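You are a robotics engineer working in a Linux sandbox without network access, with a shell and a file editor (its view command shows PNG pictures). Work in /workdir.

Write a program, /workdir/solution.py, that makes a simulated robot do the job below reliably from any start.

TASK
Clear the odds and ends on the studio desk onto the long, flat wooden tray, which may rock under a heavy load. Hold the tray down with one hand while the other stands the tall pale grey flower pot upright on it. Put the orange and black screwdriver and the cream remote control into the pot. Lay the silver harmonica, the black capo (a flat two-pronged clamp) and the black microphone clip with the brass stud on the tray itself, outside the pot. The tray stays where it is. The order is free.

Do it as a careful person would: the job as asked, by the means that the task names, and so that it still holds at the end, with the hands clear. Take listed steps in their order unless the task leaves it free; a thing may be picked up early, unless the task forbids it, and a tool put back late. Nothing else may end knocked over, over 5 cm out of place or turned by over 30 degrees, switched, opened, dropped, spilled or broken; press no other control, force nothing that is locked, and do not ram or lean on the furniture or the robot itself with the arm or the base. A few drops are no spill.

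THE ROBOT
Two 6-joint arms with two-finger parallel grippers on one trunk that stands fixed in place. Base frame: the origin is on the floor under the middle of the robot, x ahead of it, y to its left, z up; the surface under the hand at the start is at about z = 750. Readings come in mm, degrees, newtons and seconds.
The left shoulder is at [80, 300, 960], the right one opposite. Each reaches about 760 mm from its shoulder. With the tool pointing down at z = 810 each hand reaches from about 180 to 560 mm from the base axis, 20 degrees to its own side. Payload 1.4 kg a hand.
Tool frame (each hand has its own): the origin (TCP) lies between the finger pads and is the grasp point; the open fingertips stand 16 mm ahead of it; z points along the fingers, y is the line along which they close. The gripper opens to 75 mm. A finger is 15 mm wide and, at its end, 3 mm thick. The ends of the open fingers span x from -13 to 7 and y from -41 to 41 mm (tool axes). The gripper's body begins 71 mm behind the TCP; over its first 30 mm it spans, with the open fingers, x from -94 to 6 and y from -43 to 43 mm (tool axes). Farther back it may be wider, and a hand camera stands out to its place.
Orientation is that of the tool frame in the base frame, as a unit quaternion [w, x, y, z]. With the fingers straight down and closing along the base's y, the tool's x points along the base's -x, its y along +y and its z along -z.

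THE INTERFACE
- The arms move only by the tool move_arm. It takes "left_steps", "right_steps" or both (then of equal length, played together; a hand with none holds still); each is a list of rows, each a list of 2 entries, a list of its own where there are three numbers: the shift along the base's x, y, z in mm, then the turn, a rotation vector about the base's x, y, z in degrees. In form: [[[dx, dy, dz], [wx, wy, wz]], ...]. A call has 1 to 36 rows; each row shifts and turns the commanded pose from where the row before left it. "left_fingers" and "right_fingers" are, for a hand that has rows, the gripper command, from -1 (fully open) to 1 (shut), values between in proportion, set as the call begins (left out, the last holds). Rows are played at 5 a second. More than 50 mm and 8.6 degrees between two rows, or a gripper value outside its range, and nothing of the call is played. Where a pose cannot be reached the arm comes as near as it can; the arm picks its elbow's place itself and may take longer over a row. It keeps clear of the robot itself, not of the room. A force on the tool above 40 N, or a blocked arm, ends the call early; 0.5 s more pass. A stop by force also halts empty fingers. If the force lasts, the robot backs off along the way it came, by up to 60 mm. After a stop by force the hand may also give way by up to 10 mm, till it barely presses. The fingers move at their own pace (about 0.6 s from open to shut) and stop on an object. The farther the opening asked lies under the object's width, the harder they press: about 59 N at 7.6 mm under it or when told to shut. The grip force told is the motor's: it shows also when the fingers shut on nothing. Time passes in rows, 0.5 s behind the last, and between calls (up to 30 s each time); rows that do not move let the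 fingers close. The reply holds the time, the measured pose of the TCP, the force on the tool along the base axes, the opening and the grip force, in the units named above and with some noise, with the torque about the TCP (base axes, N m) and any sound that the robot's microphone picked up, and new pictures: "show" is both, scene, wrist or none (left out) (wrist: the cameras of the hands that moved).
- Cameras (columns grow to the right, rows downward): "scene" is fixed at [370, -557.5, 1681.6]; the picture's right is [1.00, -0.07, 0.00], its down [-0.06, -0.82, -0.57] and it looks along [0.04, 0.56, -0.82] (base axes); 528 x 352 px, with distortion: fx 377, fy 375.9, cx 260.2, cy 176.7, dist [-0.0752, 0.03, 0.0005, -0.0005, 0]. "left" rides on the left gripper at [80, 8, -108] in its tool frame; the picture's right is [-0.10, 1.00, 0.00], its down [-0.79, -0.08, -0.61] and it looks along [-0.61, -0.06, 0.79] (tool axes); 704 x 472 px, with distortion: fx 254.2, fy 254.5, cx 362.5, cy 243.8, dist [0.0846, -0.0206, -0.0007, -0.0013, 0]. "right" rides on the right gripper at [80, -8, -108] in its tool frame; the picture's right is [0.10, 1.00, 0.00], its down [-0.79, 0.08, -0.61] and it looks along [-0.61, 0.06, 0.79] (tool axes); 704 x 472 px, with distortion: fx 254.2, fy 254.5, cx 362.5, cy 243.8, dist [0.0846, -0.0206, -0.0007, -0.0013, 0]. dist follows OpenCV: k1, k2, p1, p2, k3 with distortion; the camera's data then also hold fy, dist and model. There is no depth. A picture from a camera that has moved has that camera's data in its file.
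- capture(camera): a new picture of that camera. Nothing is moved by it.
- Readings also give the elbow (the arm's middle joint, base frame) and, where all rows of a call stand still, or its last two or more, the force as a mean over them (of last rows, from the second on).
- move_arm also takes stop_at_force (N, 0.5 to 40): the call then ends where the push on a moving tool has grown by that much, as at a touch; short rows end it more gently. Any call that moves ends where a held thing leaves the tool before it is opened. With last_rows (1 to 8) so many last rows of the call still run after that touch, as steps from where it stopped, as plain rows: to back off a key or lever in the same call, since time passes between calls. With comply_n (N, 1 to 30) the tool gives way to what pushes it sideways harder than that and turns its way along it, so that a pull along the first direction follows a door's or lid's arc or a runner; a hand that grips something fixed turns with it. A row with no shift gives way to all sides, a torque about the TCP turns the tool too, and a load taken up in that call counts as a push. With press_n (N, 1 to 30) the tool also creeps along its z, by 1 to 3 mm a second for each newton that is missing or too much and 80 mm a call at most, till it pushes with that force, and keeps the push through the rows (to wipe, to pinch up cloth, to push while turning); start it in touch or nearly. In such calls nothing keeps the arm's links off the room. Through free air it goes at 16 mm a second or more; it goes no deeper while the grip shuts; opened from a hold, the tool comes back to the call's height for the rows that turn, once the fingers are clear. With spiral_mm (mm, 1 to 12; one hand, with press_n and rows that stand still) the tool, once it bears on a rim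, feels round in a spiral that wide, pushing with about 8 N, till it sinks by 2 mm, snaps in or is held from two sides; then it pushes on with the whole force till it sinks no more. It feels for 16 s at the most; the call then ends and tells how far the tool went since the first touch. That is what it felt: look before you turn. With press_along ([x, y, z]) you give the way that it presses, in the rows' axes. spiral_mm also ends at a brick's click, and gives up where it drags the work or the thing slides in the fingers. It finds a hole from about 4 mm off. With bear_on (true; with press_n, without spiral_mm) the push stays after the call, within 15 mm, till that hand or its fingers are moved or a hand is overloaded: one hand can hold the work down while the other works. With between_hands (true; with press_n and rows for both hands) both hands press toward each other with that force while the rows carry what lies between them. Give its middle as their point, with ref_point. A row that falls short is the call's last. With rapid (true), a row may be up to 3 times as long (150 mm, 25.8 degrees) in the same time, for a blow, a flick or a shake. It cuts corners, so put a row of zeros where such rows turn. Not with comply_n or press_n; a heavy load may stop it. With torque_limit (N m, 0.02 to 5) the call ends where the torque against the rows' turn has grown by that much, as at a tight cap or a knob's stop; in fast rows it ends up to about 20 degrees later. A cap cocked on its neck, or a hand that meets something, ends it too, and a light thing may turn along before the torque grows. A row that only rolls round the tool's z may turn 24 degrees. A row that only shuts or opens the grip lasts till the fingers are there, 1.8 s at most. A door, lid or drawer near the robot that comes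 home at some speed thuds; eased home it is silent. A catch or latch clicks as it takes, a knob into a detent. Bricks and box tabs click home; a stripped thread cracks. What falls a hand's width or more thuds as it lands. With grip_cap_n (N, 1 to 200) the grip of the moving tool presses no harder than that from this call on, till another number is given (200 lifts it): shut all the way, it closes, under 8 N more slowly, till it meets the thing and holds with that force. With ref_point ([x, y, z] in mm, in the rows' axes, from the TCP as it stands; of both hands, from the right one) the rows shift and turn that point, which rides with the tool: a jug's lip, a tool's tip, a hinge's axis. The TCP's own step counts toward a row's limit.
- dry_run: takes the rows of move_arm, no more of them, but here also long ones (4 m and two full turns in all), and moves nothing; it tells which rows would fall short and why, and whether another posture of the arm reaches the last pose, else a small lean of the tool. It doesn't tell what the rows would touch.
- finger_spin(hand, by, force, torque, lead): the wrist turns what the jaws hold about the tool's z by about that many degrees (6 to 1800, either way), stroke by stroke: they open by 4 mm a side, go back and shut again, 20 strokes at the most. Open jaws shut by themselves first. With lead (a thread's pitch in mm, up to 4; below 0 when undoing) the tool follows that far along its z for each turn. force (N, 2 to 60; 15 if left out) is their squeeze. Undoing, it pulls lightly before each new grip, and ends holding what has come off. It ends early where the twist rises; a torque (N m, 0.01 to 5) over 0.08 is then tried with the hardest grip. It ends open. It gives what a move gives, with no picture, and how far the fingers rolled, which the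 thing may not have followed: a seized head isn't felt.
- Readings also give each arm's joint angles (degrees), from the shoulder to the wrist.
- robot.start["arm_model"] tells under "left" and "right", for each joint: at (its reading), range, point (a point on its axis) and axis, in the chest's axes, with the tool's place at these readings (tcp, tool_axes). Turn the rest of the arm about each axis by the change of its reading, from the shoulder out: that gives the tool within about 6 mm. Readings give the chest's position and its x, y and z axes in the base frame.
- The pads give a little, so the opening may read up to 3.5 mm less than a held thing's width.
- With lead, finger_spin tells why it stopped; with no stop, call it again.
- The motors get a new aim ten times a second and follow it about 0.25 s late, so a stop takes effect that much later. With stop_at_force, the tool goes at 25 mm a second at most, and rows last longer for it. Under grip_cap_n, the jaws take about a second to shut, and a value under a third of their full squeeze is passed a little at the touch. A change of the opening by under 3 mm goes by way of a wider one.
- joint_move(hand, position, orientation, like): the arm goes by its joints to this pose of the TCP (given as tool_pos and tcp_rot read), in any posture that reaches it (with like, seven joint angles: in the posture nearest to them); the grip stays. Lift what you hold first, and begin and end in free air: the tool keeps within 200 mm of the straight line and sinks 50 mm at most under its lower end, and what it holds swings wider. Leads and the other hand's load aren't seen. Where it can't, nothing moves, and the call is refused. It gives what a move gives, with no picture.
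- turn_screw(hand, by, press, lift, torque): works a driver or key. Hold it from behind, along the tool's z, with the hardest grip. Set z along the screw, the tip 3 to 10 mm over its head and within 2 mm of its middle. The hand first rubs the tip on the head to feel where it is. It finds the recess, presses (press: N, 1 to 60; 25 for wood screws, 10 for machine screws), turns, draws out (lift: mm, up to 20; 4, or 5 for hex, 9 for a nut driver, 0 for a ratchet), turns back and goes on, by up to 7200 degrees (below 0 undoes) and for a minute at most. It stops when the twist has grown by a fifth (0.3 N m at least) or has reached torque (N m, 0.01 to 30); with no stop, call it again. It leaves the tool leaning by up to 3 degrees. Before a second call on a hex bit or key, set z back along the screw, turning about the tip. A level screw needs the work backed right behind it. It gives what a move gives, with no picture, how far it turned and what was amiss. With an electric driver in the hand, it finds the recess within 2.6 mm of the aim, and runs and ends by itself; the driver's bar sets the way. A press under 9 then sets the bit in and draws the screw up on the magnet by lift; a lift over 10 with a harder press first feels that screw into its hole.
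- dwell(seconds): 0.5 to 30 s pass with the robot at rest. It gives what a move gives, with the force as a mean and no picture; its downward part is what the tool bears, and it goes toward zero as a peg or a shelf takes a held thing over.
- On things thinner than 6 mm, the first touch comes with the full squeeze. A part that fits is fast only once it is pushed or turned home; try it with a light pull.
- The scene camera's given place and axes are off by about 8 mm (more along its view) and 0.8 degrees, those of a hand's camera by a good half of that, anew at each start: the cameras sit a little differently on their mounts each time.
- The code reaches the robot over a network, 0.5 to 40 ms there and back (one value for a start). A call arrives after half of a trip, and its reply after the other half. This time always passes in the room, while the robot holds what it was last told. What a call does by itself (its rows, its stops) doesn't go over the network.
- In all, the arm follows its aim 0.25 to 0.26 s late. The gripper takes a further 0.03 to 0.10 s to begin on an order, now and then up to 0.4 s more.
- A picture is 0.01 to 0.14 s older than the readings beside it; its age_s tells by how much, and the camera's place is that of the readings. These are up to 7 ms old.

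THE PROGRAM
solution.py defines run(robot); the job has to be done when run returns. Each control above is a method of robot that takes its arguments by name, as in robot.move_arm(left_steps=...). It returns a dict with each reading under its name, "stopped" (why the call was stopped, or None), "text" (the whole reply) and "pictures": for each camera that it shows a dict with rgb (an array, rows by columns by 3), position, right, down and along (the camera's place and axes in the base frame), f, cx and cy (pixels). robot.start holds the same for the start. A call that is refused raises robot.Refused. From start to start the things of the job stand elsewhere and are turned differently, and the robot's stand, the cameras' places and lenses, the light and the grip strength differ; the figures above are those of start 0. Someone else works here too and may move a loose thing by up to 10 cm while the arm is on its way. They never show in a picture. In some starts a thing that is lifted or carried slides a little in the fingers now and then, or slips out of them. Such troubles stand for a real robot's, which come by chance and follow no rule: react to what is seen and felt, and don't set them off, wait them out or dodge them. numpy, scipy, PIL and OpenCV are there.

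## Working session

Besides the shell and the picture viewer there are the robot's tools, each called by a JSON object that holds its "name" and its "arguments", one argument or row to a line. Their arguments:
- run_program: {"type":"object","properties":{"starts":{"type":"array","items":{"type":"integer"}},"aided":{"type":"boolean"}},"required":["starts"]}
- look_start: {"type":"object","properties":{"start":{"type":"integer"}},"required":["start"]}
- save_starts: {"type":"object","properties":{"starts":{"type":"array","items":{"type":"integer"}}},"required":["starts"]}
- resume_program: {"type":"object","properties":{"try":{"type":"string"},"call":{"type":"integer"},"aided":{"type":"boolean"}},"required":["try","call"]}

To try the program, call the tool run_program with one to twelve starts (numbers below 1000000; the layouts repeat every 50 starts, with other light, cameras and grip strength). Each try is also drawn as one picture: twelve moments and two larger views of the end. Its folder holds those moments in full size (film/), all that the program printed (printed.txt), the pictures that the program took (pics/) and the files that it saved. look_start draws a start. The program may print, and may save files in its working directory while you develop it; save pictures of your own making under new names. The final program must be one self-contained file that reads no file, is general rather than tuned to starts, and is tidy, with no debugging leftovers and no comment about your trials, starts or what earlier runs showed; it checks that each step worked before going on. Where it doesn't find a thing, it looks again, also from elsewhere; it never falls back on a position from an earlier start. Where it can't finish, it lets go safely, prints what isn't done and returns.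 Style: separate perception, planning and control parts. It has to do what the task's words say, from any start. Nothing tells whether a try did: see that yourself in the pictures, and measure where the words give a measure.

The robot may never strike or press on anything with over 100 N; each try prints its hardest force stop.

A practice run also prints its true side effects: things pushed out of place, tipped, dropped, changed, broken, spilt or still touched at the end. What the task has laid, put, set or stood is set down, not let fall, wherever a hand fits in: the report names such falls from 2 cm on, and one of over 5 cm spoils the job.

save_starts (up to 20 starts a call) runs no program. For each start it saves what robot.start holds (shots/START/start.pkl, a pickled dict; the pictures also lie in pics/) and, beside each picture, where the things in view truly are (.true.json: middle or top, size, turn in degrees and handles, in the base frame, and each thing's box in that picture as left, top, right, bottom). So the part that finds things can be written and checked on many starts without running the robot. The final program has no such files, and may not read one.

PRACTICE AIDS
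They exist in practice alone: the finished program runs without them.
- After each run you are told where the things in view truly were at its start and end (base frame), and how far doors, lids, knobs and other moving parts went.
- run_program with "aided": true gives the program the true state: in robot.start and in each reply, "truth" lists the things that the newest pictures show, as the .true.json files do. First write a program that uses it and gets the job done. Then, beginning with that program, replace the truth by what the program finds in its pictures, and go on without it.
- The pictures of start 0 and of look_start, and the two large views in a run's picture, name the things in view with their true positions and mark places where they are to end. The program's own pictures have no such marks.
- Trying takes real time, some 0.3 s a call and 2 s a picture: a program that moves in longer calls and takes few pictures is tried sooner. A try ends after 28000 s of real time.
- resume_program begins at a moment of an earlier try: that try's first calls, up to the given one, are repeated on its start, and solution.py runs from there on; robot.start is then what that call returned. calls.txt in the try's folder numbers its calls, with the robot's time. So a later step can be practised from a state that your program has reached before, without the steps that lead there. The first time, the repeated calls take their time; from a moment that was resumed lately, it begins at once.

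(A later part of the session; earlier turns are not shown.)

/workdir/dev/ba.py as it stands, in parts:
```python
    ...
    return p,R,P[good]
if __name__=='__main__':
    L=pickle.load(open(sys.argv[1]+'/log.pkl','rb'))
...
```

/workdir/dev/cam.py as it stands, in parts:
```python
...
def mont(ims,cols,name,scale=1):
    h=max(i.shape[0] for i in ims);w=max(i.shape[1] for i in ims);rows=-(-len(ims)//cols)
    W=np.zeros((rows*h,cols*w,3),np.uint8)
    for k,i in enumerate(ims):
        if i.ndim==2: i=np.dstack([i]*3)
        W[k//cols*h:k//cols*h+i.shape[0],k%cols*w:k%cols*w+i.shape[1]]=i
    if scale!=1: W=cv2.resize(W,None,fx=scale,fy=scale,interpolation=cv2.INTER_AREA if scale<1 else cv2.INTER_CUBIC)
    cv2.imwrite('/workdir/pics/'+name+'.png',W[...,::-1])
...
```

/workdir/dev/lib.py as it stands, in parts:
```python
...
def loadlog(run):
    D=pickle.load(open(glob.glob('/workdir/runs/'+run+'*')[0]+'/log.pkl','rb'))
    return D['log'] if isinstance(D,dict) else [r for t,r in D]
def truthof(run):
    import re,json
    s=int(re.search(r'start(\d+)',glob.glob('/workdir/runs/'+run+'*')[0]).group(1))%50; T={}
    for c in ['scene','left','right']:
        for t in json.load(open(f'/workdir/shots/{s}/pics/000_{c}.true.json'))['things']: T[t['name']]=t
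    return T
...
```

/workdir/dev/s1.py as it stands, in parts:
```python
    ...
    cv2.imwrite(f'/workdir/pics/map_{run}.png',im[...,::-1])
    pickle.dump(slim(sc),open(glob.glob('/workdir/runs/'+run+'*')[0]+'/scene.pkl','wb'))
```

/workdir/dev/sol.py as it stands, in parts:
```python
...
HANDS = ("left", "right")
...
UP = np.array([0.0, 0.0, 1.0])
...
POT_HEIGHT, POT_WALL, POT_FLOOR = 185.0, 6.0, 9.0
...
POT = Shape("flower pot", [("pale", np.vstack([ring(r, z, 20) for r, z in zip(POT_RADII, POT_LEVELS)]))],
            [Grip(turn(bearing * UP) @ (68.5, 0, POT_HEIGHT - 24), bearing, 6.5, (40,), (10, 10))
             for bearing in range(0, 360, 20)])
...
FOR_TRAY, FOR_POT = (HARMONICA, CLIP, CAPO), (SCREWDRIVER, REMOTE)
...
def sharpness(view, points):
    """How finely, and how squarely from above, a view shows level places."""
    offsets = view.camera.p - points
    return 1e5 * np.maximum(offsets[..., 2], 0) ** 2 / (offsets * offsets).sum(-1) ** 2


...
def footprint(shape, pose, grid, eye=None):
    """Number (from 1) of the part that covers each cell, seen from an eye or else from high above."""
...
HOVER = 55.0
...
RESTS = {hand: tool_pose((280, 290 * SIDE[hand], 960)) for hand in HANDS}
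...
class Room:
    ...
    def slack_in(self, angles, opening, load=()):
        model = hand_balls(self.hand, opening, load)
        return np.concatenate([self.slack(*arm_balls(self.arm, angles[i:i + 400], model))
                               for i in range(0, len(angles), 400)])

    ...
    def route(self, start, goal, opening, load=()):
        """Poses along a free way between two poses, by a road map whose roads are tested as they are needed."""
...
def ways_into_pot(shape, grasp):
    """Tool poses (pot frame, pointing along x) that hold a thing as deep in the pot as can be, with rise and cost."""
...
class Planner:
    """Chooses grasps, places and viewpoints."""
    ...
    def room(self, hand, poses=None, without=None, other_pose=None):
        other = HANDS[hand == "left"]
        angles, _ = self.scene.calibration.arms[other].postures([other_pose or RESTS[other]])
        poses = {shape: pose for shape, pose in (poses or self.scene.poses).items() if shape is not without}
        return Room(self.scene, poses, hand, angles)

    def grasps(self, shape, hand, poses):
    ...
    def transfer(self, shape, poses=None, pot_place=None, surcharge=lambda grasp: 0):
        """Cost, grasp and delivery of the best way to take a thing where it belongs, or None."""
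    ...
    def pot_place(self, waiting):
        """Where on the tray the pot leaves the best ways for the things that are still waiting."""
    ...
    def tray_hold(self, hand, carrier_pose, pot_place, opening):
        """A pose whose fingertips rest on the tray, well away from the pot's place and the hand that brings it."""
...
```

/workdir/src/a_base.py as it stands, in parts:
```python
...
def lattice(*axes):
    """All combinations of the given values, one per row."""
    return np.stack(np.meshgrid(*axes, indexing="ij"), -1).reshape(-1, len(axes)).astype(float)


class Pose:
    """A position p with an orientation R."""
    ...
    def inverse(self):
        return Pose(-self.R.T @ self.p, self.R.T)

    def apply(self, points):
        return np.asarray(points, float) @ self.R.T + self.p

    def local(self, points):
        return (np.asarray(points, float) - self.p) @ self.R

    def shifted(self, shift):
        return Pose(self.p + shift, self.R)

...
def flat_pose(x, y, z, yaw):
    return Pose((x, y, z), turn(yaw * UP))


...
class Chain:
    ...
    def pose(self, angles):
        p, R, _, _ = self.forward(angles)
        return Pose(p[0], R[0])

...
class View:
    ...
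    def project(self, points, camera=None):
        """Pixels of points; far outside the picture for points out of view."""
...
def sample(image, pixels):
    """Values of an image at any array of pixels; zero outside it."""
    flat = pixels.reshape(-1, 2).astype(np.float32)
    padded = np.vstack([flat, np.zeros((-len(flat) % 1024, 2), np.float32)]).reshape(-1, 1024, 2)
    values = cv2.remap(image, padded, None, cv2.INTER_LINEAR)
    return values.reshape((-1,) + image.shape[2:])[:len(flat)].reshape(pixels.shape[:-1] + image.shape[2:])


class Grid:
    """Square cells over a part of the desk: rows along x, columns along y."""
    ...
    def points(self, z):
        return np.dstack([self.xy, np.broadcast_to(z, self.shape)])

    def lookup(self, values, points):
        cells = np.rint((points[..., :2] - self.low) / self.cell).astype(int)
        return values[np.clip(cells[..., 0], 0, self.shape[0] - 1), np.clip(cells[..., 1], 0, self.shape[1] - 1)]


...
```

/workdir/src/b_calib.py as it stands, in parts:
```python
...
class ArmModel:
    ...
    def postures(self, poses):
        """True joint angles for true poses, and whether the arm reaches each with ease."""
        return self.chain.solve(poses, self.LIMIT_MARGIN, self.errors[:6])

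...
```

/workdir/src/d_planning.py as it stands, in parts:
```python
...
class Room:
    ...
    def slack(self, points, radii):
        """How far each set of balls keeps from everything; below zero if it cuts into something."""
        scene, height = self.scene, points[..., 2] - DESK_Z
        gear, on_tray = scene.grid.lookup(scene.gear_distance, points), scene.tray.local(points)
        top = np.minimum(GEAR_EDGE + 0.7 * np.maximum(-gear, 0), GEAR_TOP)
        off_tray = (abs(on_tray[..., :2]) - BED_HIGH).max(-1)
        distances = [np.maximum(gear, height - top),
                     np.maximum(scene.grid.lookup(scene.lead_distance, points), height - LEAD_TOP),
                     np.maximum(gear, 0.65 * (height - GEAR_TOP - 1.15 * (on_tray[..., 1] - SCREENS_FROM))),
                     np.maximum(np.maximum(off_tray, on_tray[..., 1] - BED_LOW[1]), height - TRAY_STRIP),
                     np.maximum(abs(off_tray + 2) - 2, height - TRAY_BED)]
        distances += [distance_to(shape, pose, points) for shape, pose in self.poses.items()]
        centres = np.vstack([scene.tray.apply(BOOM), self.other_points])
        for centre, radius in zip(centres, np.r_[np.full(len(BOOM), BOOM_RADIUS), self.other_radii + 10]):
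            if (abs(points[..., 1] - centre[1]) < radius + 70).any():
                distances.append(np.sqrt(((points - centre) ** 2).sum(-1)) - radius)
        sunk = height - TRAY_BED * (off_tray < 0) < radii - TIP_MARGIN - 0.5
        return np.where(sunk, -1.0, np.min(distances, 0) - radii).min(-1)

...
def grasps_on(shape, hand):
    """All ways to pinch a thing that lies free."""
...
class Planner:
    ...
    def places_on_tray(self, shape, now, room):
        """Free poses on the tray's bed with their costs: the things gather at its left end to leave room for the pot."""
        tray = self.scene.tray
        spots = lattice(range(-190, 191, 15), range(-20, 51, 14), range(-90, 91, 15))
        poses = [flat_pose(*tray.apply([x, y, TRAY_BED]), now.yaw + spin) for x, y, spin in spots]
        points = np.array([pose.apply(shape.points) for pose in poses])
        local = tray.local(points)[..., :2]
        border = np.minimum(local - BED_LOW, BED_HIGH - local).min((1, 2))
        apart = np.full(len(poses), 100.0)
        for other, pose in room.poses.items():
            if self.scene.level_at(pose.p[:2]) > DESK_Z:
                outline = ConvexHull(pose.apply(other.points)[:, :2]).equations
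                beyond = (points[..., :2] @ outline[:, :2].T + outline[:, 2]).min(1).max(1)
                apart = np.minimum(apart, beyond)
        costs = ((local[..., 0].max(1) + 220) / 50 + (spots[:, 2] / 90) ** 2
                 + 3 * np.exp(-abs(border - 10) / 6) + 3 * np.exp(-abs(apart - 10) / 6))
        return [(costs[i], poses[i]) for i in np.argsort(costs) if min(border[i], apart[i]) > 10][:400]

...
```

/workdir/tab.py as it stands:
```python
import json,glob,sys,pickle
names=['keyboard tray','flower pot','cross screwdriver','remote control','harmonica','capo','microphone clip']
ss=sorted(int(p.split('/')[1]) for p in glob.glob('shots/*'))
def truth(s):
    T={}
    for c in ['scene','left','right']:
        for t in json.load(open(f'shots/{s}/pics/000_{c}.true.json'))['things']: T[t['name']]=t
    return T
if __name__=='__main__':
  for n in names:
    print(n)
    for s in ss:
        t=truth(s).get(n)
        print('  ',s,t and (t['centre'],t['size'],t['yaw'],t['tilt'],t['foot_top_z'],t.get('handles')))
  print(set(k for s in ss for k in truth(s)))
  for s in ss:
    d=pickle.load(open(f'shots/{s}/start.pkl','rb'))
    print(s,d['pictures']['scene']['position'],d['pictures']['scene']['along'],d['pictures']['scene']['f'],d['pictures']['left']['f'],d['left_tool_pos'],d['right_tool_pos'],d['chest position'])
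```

View /workdir/start0/pics/000_scene.png

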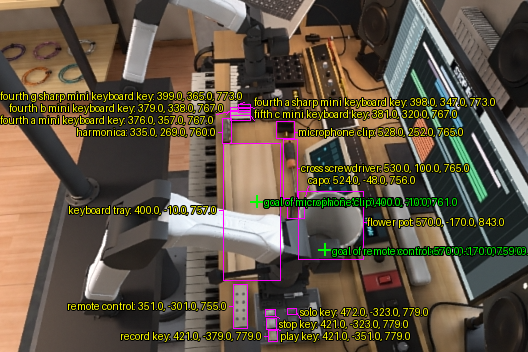

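```bash
cd /workdir && cat > dev/pl1.py <<'EOF'
from lib import *
def loadscene(run): return pickle.load(open(glob.glob('/workdir/runs/'+run+'*')[0]+'/scene.pkl','rb'))
def desc(sc,sh,plan):
    if not plan: return f'{sh.name}: NONE'
    c,g,d=plan;P=g.pose(sc.poses[sh]);E=d.release@g.on_thing.inverse()
    s=f'{sh.name[:8]:8} c{c:.1f} (g{g.cost:.1f} d{d.cost:.1f}) {g.hand[0]} grip{sh.grips.index(g.grip)} op{g.opening:.0f} z{P.R[:,2]} x{P.R[:,0]} -> {sc.tray.local(E.p).round()}'
    if sh in FOR_POT: s+=f' gap {E.apply(sh.points)[:,2].min()-sc.poses[POT].p[2]-POT_FLOOR:.0f} z{d.release.R[:,2]}'
    return s
def planall(sc,verbose=True):
    pl=Planner(sc);out=[]
    for sh in FOR_TRAY+(POT,)+FOR_POT:
        t0=time.time()
        try:
            place=pl.pot_place(FOR_POT) if sh is POT else None
        except Trouble as e: print('   !!',e);continue
        plan=pl.transfer(sh,pot_place=place);t1=time.time()
        s=desc(sc,sh,plan)
        if plan:
            c,g,d=plan;room=pl.room(g.hand)
            try:
                r1=room.route(RESTS[g.hand],g.pose(sc.poses[sh],HOVER),g.opening)
                if sh is POT:
                    H=pl.tray_hold(HANDS[g.hand=='left'],d.release,place,30);s+=f' hold {sc.tray.local(H.p).round()}'
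                r2=pl.room(g.hand,without=sh).route(g.pose(sc.poses[sh],HOVER),d.above,g.grip.width,g.on_thing.local(sh.points))
                E=d.release@g.on_thing.inverse()
                if sh in FOR_POT: del sc.poses[sh]
                else: sc.poses[sh]=E if sh is not POT else Pose(E.p)
                r3=pl.room(g.hand).route(d.release.shifted(max(d.rise,HOVER)*UP),RESTS[g.hand],g.release_opening)
                s+=f' routes {len(r1)} {len(r2)} {len(r3)}'
            except Trouble as e: s+=' !! '+str(e)
        if verbose or not plan or '!!' in s or plan[0]>9: print(' ',s,f't{t1-t0:.1f}+{time.time()-t1:.1f}')
if __name__=='__main__':
  for run in sys.argv[1:]:
    print(run);planall(loadscene(run))
EOF
cd dev && timeout 550 python pl1.py 005_start0
```

```text
005_start0Traceback (most recent call last):
  File "/workdir/dev/pl1.py", line 34, in <module>
    print(run);planall(loadscene(run))
               ~~~~~~~^^^^^^^^^^^^^^^^
  File "/workdir/dev/pl1.py", line 16, in planall
    plan=pl.transfer(sh,pot_place=place);t1=time.time()
  File "/workdir/dev/sol.py", line 1256, in transfer
    grasps = [(cost + surcharge(grasp), grasp) for hand in HANDS for cost, grasp in self.grasps(shape, hand, poses)]
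                                                                                    ~~~~~~~~~~~^^^^^^^^^^^^^^^^^^^^
  File "/workdir/dev/sol.py", line 1248, in grasps
    strokes = [[grasp.pose(poses[shape], back) for back in (0, HOVER, 12)] for grasp in grasps]
                           ~~~~~^^^^^^^
KeyError: Shape(name='harmonica', parts=[('silver', array([[-51., -14.,   6.],
       [-51., -14.,  15.],
       [-51.,  14.,   6.],
       [-51.,  14.,  15.],
       [  0., -14.,   6.],
       [  0., -14.,  15.],
       [  0.,  14.,   6.],
       [  0.,  14.,  15.],
       [ 51., -14.,   6.],
       [ 51., -14.,  15.],
       [ 51.,  14.,   6.],
       [ 51.,  14.,  15.],
       [-49., -11.,   1.],
       [-49., -11.,  20.],
       [-49.,  11.,   1.],
       [-49.,  11.,  20.],
       [ 49., -11.,   1.],
       [ 49., -11.,  20.],
       [ 49.,  11.,   1.],
       [ 49.,  11.,  20.]]))], grips=[Grip(at=(0, 0, 10.5), across=90, width=27, openings=(48, 42, 37), bite=(3, 8), most_roll=10, cost=0.0), Grip(at=(-15, 0, 10.5), across=90, width=27, openings=(48, 42, 37), bite=(3, 8), most_roll=10, cost=1.0), Grip(at=(15, 0, 10.5), across=90, width=27, openings=(48, 42, 37), bite=(3, 8), most_roll=10, cost=1.0), Grip(at=(-30, 0, 10.5), across=90, width=27, openings=(48, 42, 37), bite=(3, 8), most_roll=10, cost=2.0), Grip(at=(30, 0, 10.5), across=90, width=27, openings=(48, 42, 37), bite=(3, 8), most_roll=10, cost=2.0)])
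```

```bash
cd /workdir/dev && python - <<'EOF'
s=open('pl1.py').read()
s=s.replace("def loadscene(run): return pickle.load(open(glob.glob('/workdir/runs/'+run+'*')[0]+'/scene.pkl','rb'))","""def loadscene(run):
    sc=pickle.load(open(glob.glob('/workdir/runs/'+run+'*')[0]+'/scene.pkl','rb'));N={s.name:s for s in TN}
    sc.poses={N[s.name]:p for s,p in sc.poses.items()};return sc""")
open('pl1.py','w').write(s)
EOF
timeout 570 python pl1.py 005_start0 004_start4 004_start8 004_start9
```

```text
005_start0
  harmonic c2.8 (g0.0 d2.8) l grip0 op48 z[ 0.  0. -1.] x[0.05 1.   0.  ] -> [-145.    8.    8.] routes 13 8 13 t2.4+0.1
  micropho c4.9 (g0.1 d4.4) l grip0 op70 z[ 0.17 -0.03 -0.98] x[-0.97  0.15 -0.17] -> [-40.   8.   8.] routes 16 14 17 t2.8+0.1
  capo     c7.7 (g0.9 d6.5) r grip0 op28 z[ 0.34 -0.09 -0.94] x[-0.94  0.01 -0.34] -> [50.  8.  8.] routes 20 7 16 t1.2+0.2
   !! there is no way to take the pot to the tray
  screwdri c3.6 (g0.0 d3.5) l grip0 op54 z[ 0.  0. -1.] x[-0.05 -1.    0.  ] -> [165. 176. 129.] gap 20 z[ 0.7  -0.7  -0.17] routes 17 27 31 t0.6+0.7
  remote c c8.3 (g0.1 d6.3) r grip1 op54 z[-0.01 -0.17 -0.98] x[-0.07 -0.98  0.17] -> [159. 176.  89.] gap 36 z[ 0.64  0.   -0.77] routes 11 21 18 t0.4+0.3
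004_start4
  harmonic c5.1 (g0.2 d3.3) l grip0 op48 z[-0.   -0.09 -1.  ] x[-1.    0.04  0.  ] -> [-145.    8.    8.] routes 12 7 15 t2.1+0.1
  micropho c6.0 (g1.0 d4.9) l grip1 op73 z[ 0.  0. -1.] x[-0.04 -1.    0.  ] -> [-10.   8.   8.] routes 16 14 19 t2.3+0.1
  capo     c9.6 (g1.9 d7.1) r grip0 op28 z[ 0.64  0.05 -0.76] x[-0.76  0.08 -0.64] -> [95.  8.  8.] routes 25 9 19 t1.0+0.2
   !! there is no way to take the pot to the tray
  screwdriver: NONE t2.3+0.0
  remote c c13.2 (g0.0 d12.7) r grip0 op54 z[ 0.  0. -1.] x[ 0.07 -1.    0.  ] -> [154. 193. 111.] gap 52 z[ 0.84  0.22 -0.5 ] routes 13 21 24 t0.4+0.3
004_start8
  harmonic c2.8 (g0.0 d2.8) l grip0 op48 z[ 0.  0. -1.] x[0.03 1.   0.  ] -> [-145.    8.    8.] routes 12 9 17 t2.0+0.1
  micropho c5.0 (g0.3 d4.6) l grip0 op70 z[ 0.17  0.09 -0.98] x[0.59 0.79 0.17] -> [-40.   8.   8.] routes 20 15 21 t2.3+0.1
  capo     c8.3 (g0.9 d7.0) r grip0 op28 z[ 0.34 -0.09 -0.94] x[-0.94 -0.02 -0.34] -> [80. 22.  8.] routes 20 10 15 t1.0+0.1
   !! there is no way to take the pot to the tray
  screwdriver: NONE t2.2+0.0
  remote c c5.6 (g0.3 d5.3) r grip0 op54 z[ 0.17  0.3  -0.94] x[0.46 0.82 0.34] -> [159. 200.  95.] gap 32 z[ 0.77  0.   -0.64] routes 14 43 21 t0.4+5.2
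004_start9
  harmonic c2.8 (g0.0 d2.8) l grip0 op48 z[ 0.  0. -1.] x[-0.01  1.    0.  ] -> [-145.    8.    8.] routes 12 9 13 t2.5+0.1
  micropho c5.4 (g1.0 d4.3) l grip1 op73 z[ 0.  0. -1.] x[0.01 1.   0.  ] -> [-40.   8.   8.] routes 13 12 17 t2.8+0.1
  capo     c7.3 (g0.9 d6.4) l grip0 op28 z[ 0.34 -0.08 -0.94] x[-0.94 -0.03 -0.34] -> [50.  8.  8.] routes 21 7 19 t1.2+0.2
   !! there is no way to take the pot to the tray
  screwdri c3.5 (g0.2 d3.2) l grip0 op54 z[ 0.09 -0.   -1.  ] x[0. 1. 0.] -> [166. 176. 127.] gap 20 z[ 0.7  -0.7  -0.17] routes 19 24 30 t0.6+0.6
  remote c c4.7 (g0.3 d3.9) r grip0 op54 z[ 0.   -0.34 -0.94] x[ 0.   -0.94  0.34] -> [159. 183.  81.] gap 24 z[ 0.64  0.   -0.77] routes 11 22 18 t0.4+0.4
```

```bash
cd /workdir && python - <<'EOF'
s=open('src/d_planning.py').read()
s=s.replace("spots = lattice(range(-190, 191, 15), range(-20, 51, 14), range(-90, 91, 15))","spots = lattice(range(-190, 191, 10), range(-25, 48, 12), range(-90, 91, 15))")
s=s.replace("""        costs = ((local[..., 0].max(1) + 220) / 50 + (spots[:, 2] / 90) ** 2
                 + 3 * np.exp(-abs(border - 10) / 6) + 3 * np.exp(-abs(apart - 10) / 6))""","""        costs = ((local[..., 0].max(1) + 220) / 30 + (spots[:, 2] / 100) ** 2
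                 + 1.5 * np.exp(-abs(border - 10) / 6) + 3 * np.exp(-abs(apart - 10) / 6))""")
open('src/d_planning.py','w').write(s)
EOF
cd dev; (timeout 570 python pl1.py 005_start0 004_start4 > /tmp/a.txt 2>&1 &  timeout 570 python pl1.py 004_start8 004_start9 > /tmp/b.txt 2>&1; wait); cat /tmp/a.txt /tmp/b.txt
```

```text
005_start0
  harmonic c3.7 (g0.0 d3.7) l grip0 op48 z[ 0.  0. -1.] x[0.05 1.   0.  ] -> [-180.   11.    8.] routes 13 15 12 t3.3+0.2
  micropho c5.2 (g0.1 d4.7) l grip0 op70 z[ 0.17 -0.03 -0.98] x[-0.97  0.15 -0.17] -> [-110.   11.    8.] routes 16 11 14 t4.4+0.2
  capo     c9.4 (g0.9 d8.2) r grip0 op28 z[ 0.34 -0.09 -0.94] x[-0.94  0.01 -0.34] -> [-20.  -1.   8.] routes 20 8 20 t2.0+0.2
   pot place 100 [np.float64(0.3), np.float64(0.6), np.float64(19.5)]
   pot place 135 [np.float64(0.3), np.float64(0.8), np.float64(19.5)]
  flower p c0.3 (g0.3 d0.0) r grip9 op40 z[ 0.    0.34 -0.94] x[-0.   -0.94 -0.34] -> [100.  13.   8.] hold [-50.  45.  24.] routes 13 9 10 t1.8+0.4
  screwdri c0.6 (g0.3 d0.2) l grip0 op54 z[-0.02 -0.34 -0.94] x[-0.05 -0.94  0.34] -> [113.  37. 118.] gap 4 z[ 0.75 -0.43 -0.5 ] routes 17 27 25 t0.3+0.8
  remote c c19.5 (g1.3 d16.6) r grip0 op48 z[-0.01 -0.17 -0.98] x[ 0.07  0.98 -0.17] -> [100.  15. 108.] gap 56 z[ 0.77  0.   -0.64] routes 13 20 13 t0.1+0.3
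004_start4
  harmonic c4.7 (g0.2 d2.9) l grip0 op48 z[-0.   -0.09 -1.  ] x[-1.    0.04  0.  ] -> [-180.   11.    8.] routes 12 6 15 t3.0+0.2
  micropho c5.7 (g1.0 d4.6) l grip1 op73 z[ 0.  0. -1.] x[-0.04 -1.    0.  ] -> [-110.   11.    8.] routes 16 9 16 t4.0+0.2
  capo     c9.6 (g1.3 d8.1) l grip0 op28 z[ 0.64 -0.02 -0.77] x[-0.77  0.02 -0.64] -> [-20.  11.   8.] routes 23 8 17 t1.9+0.3
   pot place 100 [np.float64(1.7), np.float64(2.0), None]
   pot place 135 [np.float64(1.7), np.float64(2.0), None]
  flower p c1.7 (g1.7 d0.0) r grip7 op40 z[ 0.45  0.54 -0.71] x[-0.45 -0.54 -0.71] -> [100.  13.   8.] hold [-50. -30.  24.] routes 21 9 17 t1.3+0.3
  screwdri c2.0 (g1.0 d0.6) l grip0 op54 z[ 0.16 -0.18 -0.97] x[-0.07 -0.98  0.17] -> [104.  41. 122.] gap 8 z[ 0.91 -0.24 -0.34] routes 20 27 25 t0.2+0.5
  remote control: NONE t0.0+0.0
004_start8
  harmonic c3.7 (g0.0 d3.7) l grip0 op48 z[ 0.  0. -1.] x[0.03 1.   0.  ] -> [-180.   11.    8.] routes 12 15 16 t3.2+0.2
  micropho c5.3 (g0.3 d4.9) l grip0 op70 z[ 0.17  0.09 -0.98] x[0.59 0.79 0.17] -> [-110.   11.    8.] routes 20 12 18 t3.5+0.2
  capo     c9.6 (g0.9 d8.3) r grip0 op28 z[ 0.34 -0.09 -0.94] x[-0.94 -0.02 -0.34] -> [-10.  11.   8.] routes 20 7 18 t2.0+0.2
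   pot place 100 [np.float64(0.8), np.float64(1.2), np.float64(2.9)]
  flower p c0.8 (g0.7 d0.0) r grip12 op40 z[ 0.43 -0.25 -0.87] x[-0.75  0.43 -0.5 ] -> [100.  13.   8.] hold [-110.  -30.   25.] routes 17 10 9 t1.5+0.3
  screwdri c1.2 (g0.3 d0.7) l grip0 op54 z[ 0.08 -0.18 -0.98] x[-0.06 -0.98  0.17] -> [118.  34. 122.] gap 8 z[ 0.66 -0.66 -0.34] routes 20 27 29 t0.2+0.9
  remote c c2.9 (g0.7 d2.1) r grip0 op54 z[ 0.24  0.44 -0.87] x[0.42 0.76 0.5 ] -> [100.  33.  88.] gap 20 z[ 0.64  0.   -0.77] routes 14 33 14 t0.3+2.3
004_start9
  harmonic c3.7 (g0.0 d3.7) l grip0 op48 z[ 0.  0. -1.] x[-0.01  1.    0.  ] -> [-180.   11.    8.] routes 12 15 12 t3.4+0.2
  micropho c5.7 (g1.0 d4.7) l grip1 op73 z[ 0.  0. -1.] x[-0.01 -1.    0.  ] -> [-110.   11.    8.] routes 15 9 18 t4.0+0.3
  capo     c9.1 (g0.9 d8.1) l grip0 op28 z[ 0.34 -0.08 -0.94] x[-0.94 -0.03 -0.34] -> [-20.  11.   8.] routes 21 8 16 t1.8+0.2
   pot place 100 [np.float64(0.3), np.float64(2.5), np.float64(16.7)]
   pot place 135 [np.float64(0.3), np.float64(2.5), None]
  flower p c0.3 (g0.3 d0.0) r grip8 op40 z[ 0.12  0.32 -0.94] x[-0.32 -0.88 -0.34] -> [100.  13.   8.] hold [-90.  45.  24.] routes 14 9 12 t1.8+0.3
  screwdri c2.5 (g0.2 d2.2) l grip0 op54 z[ 0.09 -0.   -1.  ] x[0. 1. 0.] -> [101.  35. 123.] gap 12 z[ 0.97  0.   -0.26] routes 19 24 25 t0.3+0.7
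  remote c c16.7 (g0.1 d16.6) r grip0 op54 z[-0.    0.17 -0.98] x[ 0.   -0.98 -0.17] -> [100.  15. 108.] gap 56 z[ 0.77  0.   -0.64] routes 14 20 13 t0.1+0.3
```

```bash
cd /workdir/dev && cat > pl2.py <<'EOF'
from pl1 import *
for run in sys.argv[1:]:
    sc=loadscene(run);pl=Planner(sc);print(sc.tray.p, sc.calibration.arms['right'].chain.limits.T,sc.calibration.arms['right'].errors[:6])
    sc.poses[POT]=Pose(sc.tray.apply([100,13,8]))
    G=sorted(pl.grasps(REMOTE,'right',sc.poses),key=lambda x:x[0]);print(len(G),sc.tray.local(sc.poses[REMOTE].p),sc.poses[REMOTE].yaw)
    for c,g in G[:8]: print('  ',round(c,1),REMOTE.grips.index(g.grip),g.opening,g.pose(sc.poses[REMOTE]).R[:,2])
    if not G: continue
    g=G[0][1];room=pl.room('right',without=REMOTE)
    for pose,rise,cost in ways_into_pot(REMOTE,g):
        print(pose.p,pose.R[:,2],rise,round(cost,1))
        for up in (0,max(rise,HOVER)):
            P=[(flat_pose(*sc.poses[POT].p,h)@pose).shifted(up*UP) for h in range(-120,121,15)]
            a,r=room.arm.postures(P);s=room.slack_in(a,g.release_opening)
            print('    ',' '.join('%4.0f'%x if k else '   .' for x,k in zip(s,r)))
EOF
python pl2.py 005_start0 004_start4
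```

```text
[399.04 -15.18 750.  ] [[-148.  -88.    2.  -88.    2. -118.]
 [ 173.  118.  175.   88.  178.  118.]] [-1.88  0.12 -0.33  2.53 -1.79  0.21]
2 [292.21 -48.37   0.  ] 85.77564376433395
   3.0 0 48.0 [-0.01 -0.17 -0.98]
   3.5 0 43.0 [-0.01 -0.17 -0.98]
[ 20.     0.   142.27] [ 0.82  0.   -0.57] 140.0 14.5
        .    .    .    .    0    0    0    0    0    0    0    0    0    0    0    0    0
        .    .    .    .    .   77   77   77   77   77   77   77   77   77   77    .    .
[ 30.     0.   150.73] [ 0.87  0.   -0.5 ] 136.0 14.6
        .    .    .    .    1    1    1    1    1    1    1    1    1    1    1    1    .
        .    .    .    .    .   66   66   66   66   66   66   66   66   66   66   66    .
[ 20.     0.   137.21] [ 0.77  0.   -0.64] 140.0 15.2
        .    .    .    .    2    2    2    2    2    2    2    2    2    2    2    2    2
        .    .    .    .    .   79   79   79   79   79   79   79   79   79   79   79    .
[ 30.     0.   158.58] [ 0.91  0.   -0.42] 132.0 15.3
        .    .    .    .    .    1    1    1    1    1    1    1    1    1    1    1    .
        .    .    .    .    .   58   58   58   58   58   58   58   58   58   58    .    .
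[ 30.     0.   154.27] [ 0.82  0.   -0.57] 128.0 18.2
        .    .    .    .    8    8    8    8    8    8    8    8    8    8    8    8    8
        .    .    .    .    .   73   73   73   73   73   73   73   73   73   73   73    .
[493.45  33.8  750.  ] [[-148.  -88.    2.  -88.    2. -118.]
 [ 173.  118.  175.   88.  178.  118.]] [ 0.38 -0.13 -0.13  2.43  2.44 -1.8 ]
0 [295.95 -47.98   0.  ] -86.19683161258803
```

```bash
cd /workdir && python - <<'EOF'
s=open('src/d_planning.py').read()
s=s.replace("""        sunk = height - TRAY_BED""","""        self.dbg = (np.array(distances) - radii, points)  #DBG
        sunk = height - TRAY_BED""")
open('src/d_planning.py','w').write(s)
EOF
cd dev && cat >> pl1.py <<'EOF'
def why(room,P,opening,load=()):
    a,r=room.arm.postures([P])
    if not r[0]: return 'unreach '+str(a[0].round())
    s=room.slack_in(a,opening,load)[0];D,pts=room.dbg;D=D[:,0];i,j=np.unravel_index(D.argmin(),D.shape)
    names=['gear','lead','screen','strip','trayedge']+[x.name for x in room.poses]+['ball']*50
    return f'{s:.1f} {names[i]} {D[i,j]:.1f} tool{P.local(pts[0,j]).round()}'
EOF
python - <<'EOF'
s=open('pl1.py').read()
i=s.index("if __name__");j=s.index("def why")
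open('pl1.py','w').write(s[:i]+s[j:]+s[i:j])
EOF
cat > pl3.py <<'EOF'
from pl1 import *
ims=[]
for run in sys.argv[1:]:
    sc=loadscene(run);pl=Planner(sc);T=truthof(run)
    sc.poses[POT]=Pose(sc.tray.apply([100,13,8]));room=pl.room('right',without=REMOTE);P=sc.poses[REMOTE]
    print(run,sc.tray.local(P.p))
    for g in grasps_on(REMOTE,'right'):
        if g.opening==48: print('  ',REMOTE.grips.index(g.grip),g.pose(P).R[:,2],[why(room,g.pose(P,b),g.opening) for b in (0,HOVER)])
    g=Grid(P.p[:2]-(80,130),P.p[:2]+(120,130),0.5)
    v=max(sc.survey,key=lambda v:sharpness(v,P.p)*sample(v.clear,v.project(P.p[None]))[0])
    im=sample(v.rgb,v.project(g.points(752)));im=np.uint8(255*(im/255.)**.6)
    d=sc.grid.lookup(sc.gear_distance,g.points(750));e=(d<0)&~ndimage.binary_erosion(d<0);im[e]=(255,0,0)
    d=sc.grid.lookup(sc.lead_distance,g.points(750));e2=(d<0)&~ndimage.binary_erosion(d<0);im[e2&~e]=(0,0,255)
    d=footprint(REMOTE,P,g)>0;im[d&~ndimage.binary_erosion(d)]=(0,255,0)
    ims.append(im)
mont(ims,2,'a',1)
print({k:(t['centre'],t['size']) for k,t in T.items()})
EOF
python pl3.py 005_start0 004_start4 004_start8 004_start9
```

```text
005_start0 [292.21 -48.37   0.  ]
   0 [-0.01 -0.17 -0.98] ['1.7 gear 1.7 tool[  7.  31. -12.]', '2.7 ball 2.7 tool[ -57.   -2. -239.]']
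   0 [ 0.  0. -1.] ['0.8 ball 0.8 tool[ -39.  -22. -268.]', '-25.1 ball -25.1 tool[ -44.   -0. -240.]']
   0 [ 0.01  0.17 -0.98] ['-13.3 ball -13.3 tool[  -8.  -39. -292.]', '-43.6 ball -43.6 tool[ -33.    4. -239.]']
   0 [ 0.03  0.34 -0.94] ['-21.0 ball -21.0 tool[  13.  -30. -284.]', '-48.0 ball -48.0 tool[  -5.  -15. -255.]']
   0 [ 0.04  0.5  -0.87] ['-21.4 ball -21.4 tool[  53.  -40. -293.]', '-38.8 ball -38.8 tool[  30.  -29. -263.]']
   1 [ 0.01  0.17 -0.98] ['-0.8 flower pot -0.8 tool[-94. -43. -68.]', '-4.6 flower pot -4.6 tool[-94. -43. -68.]']
   1 [ 0.  0. -1.] ['-29.3 flower pot -29.3 tool[ -57.  -37. -166.]', '-12.8 flower pot -12.8 tool[-94. -29. -68.]']
   1 [-0.01 -0.17 -0.98] ['-57.3 flower pot -57.3 tool[ -61.  -36. -166.]', '-24.9 flower pot -24.9 tool[ -61.  -36. -166.]']
   1 [-0.03 -0.34 -0.94] ['-43.9 flower pot -43.9 tool[ -44.   -0. -160.]', '-36.0 flower pot -36.0 tool[ -44.   -0. -160.]']
   1 [-0.04 -0.5  -0.87] ['-48.4 flower pot -48.4 tool[ -44.   -0. -160.]', '-46.6 flower pot -46.6 tool[ -44.   -0. -120.]']
004_start4 [295.95 -47.98   0.  ]
   0 [-0.01  0.17 -0.98] ['1.7 flower pot 1.7 tool[-94. -43. -68.]', '-2.2 flower pot -2.2 tool[-94. -43. -68.]']
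   0 [ 0.  0. -1.] ['-24.2 flower pot -24.2 tool[ -54.  -38. -166.]', '-13.1 flower pot -13.1 tool[-94. -43. -68.]']
   0 [ 0.01 -0.17 -0.98] ['-52.3 flower pot -52.3 tool[ -57.  -37. -166.]', '-24.1 flower pot -24.1 tool[ -57.  -37. -166.]']
   0 [ 0.02 -0.34 -0.94] ['-44.6 flower pot -44.6 tool[ -60.  -36. -166.]', '-35.8 flower pot -35.8 tool[ -60.  -36. -166.]']
   0 [ 0.03 -0.5  -0.87] ['-38.3 flower pot -38.3 tool[ -14.  -16. -232.]', '-41.5 flower pot -41.5 tool[ -44.   -0. -160.]']
   1 [ 0.01 -0.17 -0.98] ['-2.4 gear -2.4 tool[ 7. 30. -5.]', '-1.9 ball -1.9 tool[ -57.   -1. -239.]']
   1 [ 0.  0. -1.] ['-2.9 gear -2.9 tool[-22.  28.  -3.]', '-29.7 ball -29.7 tool[ -44.   -0. -240.]']
   1 [-0.01  0.17 -0.98] ['-12.1 ball -12.1 tool[ -10.  -52. -281.]', '-46.3 ball -46.3 tool[ -32.    3. -239.]']
   1 [-0.02  0.34 -0.94] ['-14.1 ball -14.1 tool[  11.  -46. -272.]', '-51.1 ball -51.1 tool[  -6.  -22. -249.]']
   1 [-0.03  0.5  -0.87] ['-13.7 gear -13.7 tool[-94.  43. -68.]', '-35.3 ball -35.3 tool[  25.  -43. -252.]']
004_start8 [331.76 -70.39   0.  ]
   0 [-0.08 -0.15 -0.98] ['18.5 ball 18.5 tool[ -57.    1. -239.]', '-9.1 ball -9.1 tool[ -57.    1. -239.]']
   0 [ 0.  0. -1.] ['21.0 ball 21.0 tool[ -44.   -0. -240.]', '-9.7 ball -9.7 tool[ -44.   -0. -240.]']
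   0 [ 0.08  0.15 -0.98] ['32.5 ball 32.5 tool[ -24.  -22. -265.]', '0.8 ball 0.8 tool[ -31.    1. -239.]']
   0 [ 0.17  0.3  -0.94] ['41.0 gear 41.0 tool[  8.  47. -54.]', '19.3 ball 19.3 tool[ -20.    5. -236.]']
   0 [ 0.24  0.44 -0.87] ['46.0 lead 46.0 tool[ 7. 28.  8.]', '40.1 ball 40.1 tool[ -10.   11. -231.]']
   1 [ 0.08  0.15 -0.98] ['-2.5 gear -2.5 tool[-18. -28.   2.]', '30.0 gear 30.0 tool[  5. -24.  16.]']
   1 [ 0.  0. -1.] ['-4.9 gear -4.9 tool[-22. -28.  -3.]', '25.9 flower pot 25.9 tool[ -94.   43. -101.]']
   1 [-0.08 -0.15 -0.98] ['-5.4 gear -5.4 tool[-26. -28.  -8.]', '9.1 flower pot 9.1 tool[ -64.  -34. -166.]']
   1 [-0.17 -0.3  -0.94] ['-20.2 flower pot -20.2 tool[ -67.  -32. -166.]', '-21.3 flower pot -21.3 tool[ -67.  -32. -166.]']
   1 [-0.24 -0.44 -0.87] ['-38.1 flower pot -38.1 tool[ -70.  -30. -166.]', '-42.0 flower pot -42.0 tool[ -70.  -30. -166.]']
004_start9 [305.23 -64.26   0.  ]
   0 [-0.    0.17 -0.98] ['12.6 gear 12.6 tool[  7. -34. -19.]', '11.7 flower pot 11.7 tool[-94. -43. -68.]']
   0 [ 0.  0. -1.] ['-9.7 flower pot -9.7 tool[ -53.  -38. -166.]', '-4.9 flower pot -4.9 tool[ -94.  -43. -101.]']
   0 [ 0.   -0.17 -0.98] ['-39.5 flower pot -39.5 tool[ -57.  -37. -166.]', '-20.9 flower pot -20.9 tool[ -57.  -37. -166.]']
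   0 [ 0.   -0.34 -0.94] ['-55.1 flower pot -55.1 tool[ -61.  -35. -166.]', '-41.8 flower pot -41.8 tool[ -61.  -35. -166.]']
   0 [ 0.   -0.5  -0.87] ['-42.2 flower pot -42.2 tool[ -65.  -33. -166.]', '-38.3 flower pot -38.3 tool[ -65.  -33. -166.]']
   1 [ 0.   -0.17 -0.98] ['11.0 gear 11.0 tool[  7.  34. -19.]', '-5.5 ball -5.5 tool[ -56.   -3. -239.]']
   1 [ 0.  0. -1.] ['-1.7 ball -1.7 tool[ -36.  -22. -268.]', '-32.4 ball -32.4 tool[ -44.    0. -240.]']
   1 [-0.    0.17 -0.98] ['-12.4 ball -12.4 tool[  -4.  -36. -291.]', '-46.6 ball -46.6 tool[ -34.    5. -239.]']
   1 [-0.    0.34 -0.94] ['-17.2 ball -17.2 tool[  15.  -27. -282.]', '-43.0 ball -43.0 tool[  -4.  -12. -254.]']
   1 [-0.    0.5  -0.87] ['-14.3 ball -14.3 tool[  55.  -36. -289.]', '-30.6 ball -30.6 tool[  30.  -26. -260.]']Traceback (most recent call last):
  File "/workdir/dev/pl3.py", line 17, in <module>
    print({k:(t['centre'],t['size']) for k,t in T.items()})
                          ~^^^^^^^^
KeyError: 'size'
```

View /workdir/pics/a.png

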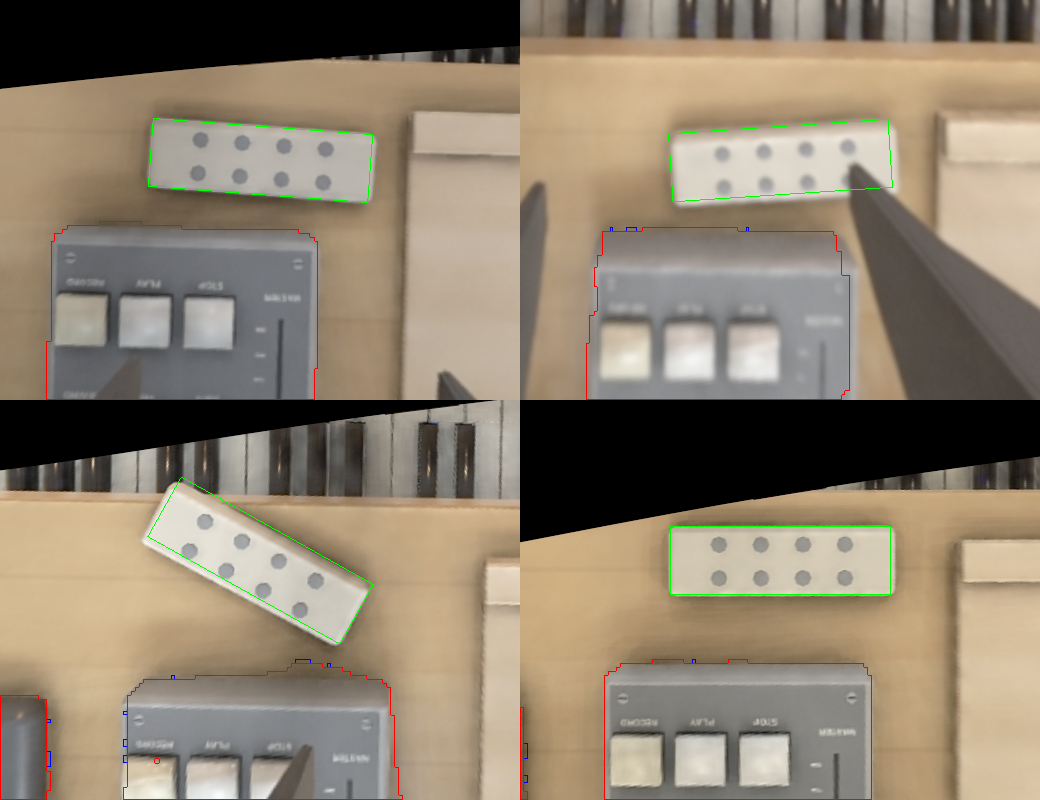

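```bash
cd /workdir/dev && cat > pl4.py <<'EOF'
from pl1 import *
os.chdir('/workdir')
from tab import truth
def synth(s,base='005_start0'):
    sc=loadscene(base);T=truth(s);t=T['keyboard tray'];new=flat_pose(*t['centre'][:2],750,t['yaw']%180-180)
    M=sc.tray@new.inverse();pts=M.apply(sc.grid.points(750))
    sc.gear_distance=sc.grid.lookup(sc.gear_distance,pts);sc.lead_distance=sc.grid.lookup(sc.lead_distance,pts)
    sc.front_edge=M.inverse()@sc.front_edge;sc.tray=new
    sc.poses={sh:flat_pose(*T[TN[sh]]['centre'][:2],750,T[TN[sh]]['yaw']+90*(sh is REMOTE)) for sh in TN if sh is not TRAY and TN[sh] in T}
    sc.poses[POT]=Pose(sc.poses[POT].p)
    return sc
if __name__=='__main__':
  G,W=cache(grasps_on),cache(ways_into_pot)
  for s in map(int,sys.argv[1:]):
    sc=synth(s);pl=Planner(sc);pl.grasps_on,pl.ways_into_pot=G,W
    for sh in FOR_TRAY: sc.poses.pop(sh,None)
    out=f'{s:2} {sc.tray.p[:2]}'
    for sh in (POT,)+FOR_POT:
        if sh not in sc.poses: continue
        if sh is not POT: out+=f' |{sh.name[:3]} {(sc.poses[sh].p-sc.tray.p)[:2].round()} {sc.poses[sh].yaw:4.0f}:'
        for along in (130,100,60,20,-20):
            place=sc.tray.apply([along,13,8]);p=pl.transfer(sh,pot_place=place) if sh is POT else pl.transfer(sh,{**sc.poses,POT:Pose(place)})
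            out+=f' {p[0]:3.0f}{p[1].hand[0]}' if p else '   - '
    print(out)
EOF
(timeout 570 python pl4.py $(seq 0 17) > /tmp/a.txt 2>&1 &  timeout 570 python pl4.py $(seq 18 35) > /tmp/b.txt 2>&1; wait); cat /tmp/a.txt /tmp/b.txt
```

```text
 0 [400. -10.]   0r   0r   0r   0r   0r |scr [130. 110.]  -90:   1l   1l   1l   1l   1l |rem [ -49. -291.]   87:  19r  19r  12r   8r   8r
 1 [450. -60.]   1r   1r   1r   1r   1r |scr [130. 110.]  -90:   1l   1l   1l   1l   1l |rem [ -76. -290.] -100:  17r  17r  11r   7r   7r
 2 [400.  40.]   1r   1r   1r   1r   1r |scr [130. 110.]  -90:   1l   1l   1l   1l   1l |rem [ -72. -417.]  -81:   4r   3r   3r   3r   3r
 3 [450. -10.]   1r   1r   1r   1r   1r |scr [137. 125.]   87:   6l   8l   -    -    -  |rem [ -63. -297.]   93:  19r  17r  11r   7r   5r
 4 [500.  40.]   2r   2r   2r   2r   2r |scr [130. 110.]  -90:   2l   2l   2l   2l   2l |rem [ -50. -295.]   94:   -    -   11r   7r   8r
 5 [450. -10.]   1r   1r   1r   1r   1r |scr [130. 110.]  -90:   1l   1l   1l   1l   1l |rem [ -72. -385.]   96:   6r   4r   4r   4r   4r
 6 [450. -60.]   1r   1r   1r   1r   1r |scr [127. 116.]  -87:   1l   1l   1l   1l   1l |rem [ -64. -291.] -106:   4r   4r   4r   4r   4r
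 7 [450. -60.]   1r   1r   1r   1r   1r |scr [130. 110.]  -90:   1l   1l   1l   1l   1l |rem [ -78. -320.] -101:   3r   3r   3r   3r   3r
 8 [450. -60.]   1r   1r   1r   1r   1r |scr [130. 110.]  -90:   1l   1l   1l   1l   1l |rem [ -71. -331.] -117:   3r   3r   3r   3r   3r
 9 [400. -10.]   0r   0r   0r   0r   0r |scr [128. 154.]   89:   3l   3l   6l   -    -  |rem [ -65. -305.]   90:   -   17r  11r   5r   5r
10 [450. -10.]   1r   1r   1r   1r   1r |scr [130. 110.]  -90:   1l   1l   1l   1l   1l |rem [ -65. -305.]   90:   -   17r  11r   5r   5r
11 [500. -10.]   2r   2r   2r   2r   2r |scr [124. 116.]  -88:   2l   2l   2l   2l   2l |rem [ -52. -335.]  -84:  17r  12r   5r   5r   5r
12 [500. -10.]   2r   2r   2r   2r   2r |scr [130. 110.]  -90:   3l   3l   2l   2l   2l |rem [ -66. -403.]  115:   3r   3r   3r   4r   4r
13 [450. -60.]   1r   1r   1r   1r   1r |scr [124. 158.]  -88:   1l   1l   1l   1l   1l |rem [ -77. -368.]   91:   7r   4r   4r   4r   4r
14 [450. -60.]   1r   1r   1r   1r   1r |scr [130. 110.]  -90:   1l   1l   1l   1l   1l |rem [ -70. -306.]  117:   -    7r   6r   6r   6r
15 [450. -10.]   1r   1r   1r   1r   1r |scr [130. 110.]  -90:   1l   1l   1l   1l   1l |rem [ -66. -346.]  -87:  11r   7r   4r   4r   4r
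16 [450. -60.]   1r   1r   1r   1r   1r |scr [130. 110.]  -90:   1l   1l   1l   1l   1l |rem [ -68. -339.]   63:   3r   3r   3r   3r   3r
17 [400. -10.]   0r   0r   0r   0r   0r |scr [130. 110.]  -90:   1l   1l   1l   1l   1l |rem [ -65. -367.]   68:   3r   3r   3r   3r   3r
18 [400. -10.]   0r   0r   0r   0r   0r |scr [130. 110.]  -90:   1l   1l   1l   1l   1l |rem [ -65. -305.]   90:   -   17r  11r   5r   5r
19 [400. -10.]   0r   0r   0r   0r   0r |scr [130. 110.]  -90:   1l   1l   1l   1l   1l |rem [ -74. -358.]  -91:  11r   6r   4r   4r   4r
20 [450.  40.]   1r   1r   1r   1r   1r |scr [130. 110.]  -90:   1l   1l   1l   1l   1l |rem [ -70. -354.] -117:   3r   3r   3r   3r   4r
21 [500. -10.]   2r   2r   2r   2r   2r |scr [130. 110.]  -90:   3l   3l   2l   2l   2l |rem [ -65. -305.]   90:   -   17r  11r   5r   5r
22 [450.  40.]   1r   1r   1r   1r   1r |scr [131. 158.]  -89:   1l   1l   1l   1l   1l |rem [ -48. -308.]  -91:   -   21r  15r   8r   8r
23 [443.  38.]   1r   1r   1r   1r   1r |scr [137. 112.]  -90:   3l   3l   3l   3l   3l |rem [ -73. -298.]  -89:  17r  17r  11r  11r  11r
24 [450. -10.]   1r   1r   1r   1r   1r |scr [130. 110.]  -90:   1l   1l   1l   1l   1l |rem [ -65. -305.]   90:   -   17r  11r   5r   5r
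25 [400. -60.]   0r   0r   0r   0r   0r |scr [130. 110.]  -90:   2l   1l   1l   1l   1l |rem [ -66. -316.]   75:   4r   4r   4r   4r   4r
26 [450. -10.]   1r   1r   1r   1r   1r |scr [130. 110.]  -90:   1l   1l   1l   1l   1l |rem [ -65. -305.]   90:   -   17r  11r   5r   5r
27 [450. -60.]   1r   1r   1r   1r   1r |scr [121. 122.]  -84:   2l   2l   2l   2l   1l |rem [ -64. -345.] -105:   3r   3r   3r   3r   3r
28 [450. -10.]   1r   1r   1r   1r   1r |scr [130. 110.]  -90:   1l   1l   1l   1l   1l |rem [ -65. -305.]   90:   -   17r  11r   5r   5r
29 [500. -10.]   2r   2r   2r   2r   2r |scr [130. 110.]  -90:   3l   3l   2l   2l   2l |rem [ -65. -305.]   90:   -   17r  11r   5r   5r
30 [450. -10.]   1r   1r   1r   1r   1r |scr [130. 110.]  -90:   1l   1l   1l   1l   1l |rem [ -68. -289.]  -85:  17r  17r  12r  12r  12r
31 [450.  40.]   1r   1r   1r   1r   1r |scr [130. 110.]  -90:   1l   1l   1l   1l   1l |rem [ -72. -340.]   79:   3r   3r   3r   3r   4r
32 [450. -60.]   1r   1r   1r   1r   1r |scr [130. 110.]  -90:   1l   1l   1l   1l   1l |rem [ -74. -296.]  -79:  17r  17r  11r  11r  11r
33 [450. -10.]   1r   1r   1r   1r   1r |scr [121. 128.]   97:   7r   9l   -    -    -  |rem [ -66. -332.]  -83:  17r  11r   5r   4r   4r
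34 [400. -10.]   0r   0r   0r   0r   0r |scr [133. 137.]   93:   5l   5l   8l   -    -  |rem [ -69. -295.]  -78:  17r  17r  11r  11r  11r
35 [400. -10.]   0r   0r   0r   0r   0r |scr [127. 142.]  -84:   1l   1l   1l   1l   1l |rem [ -61. -365.] -107:   3r   3r   3r   3r   3r
```

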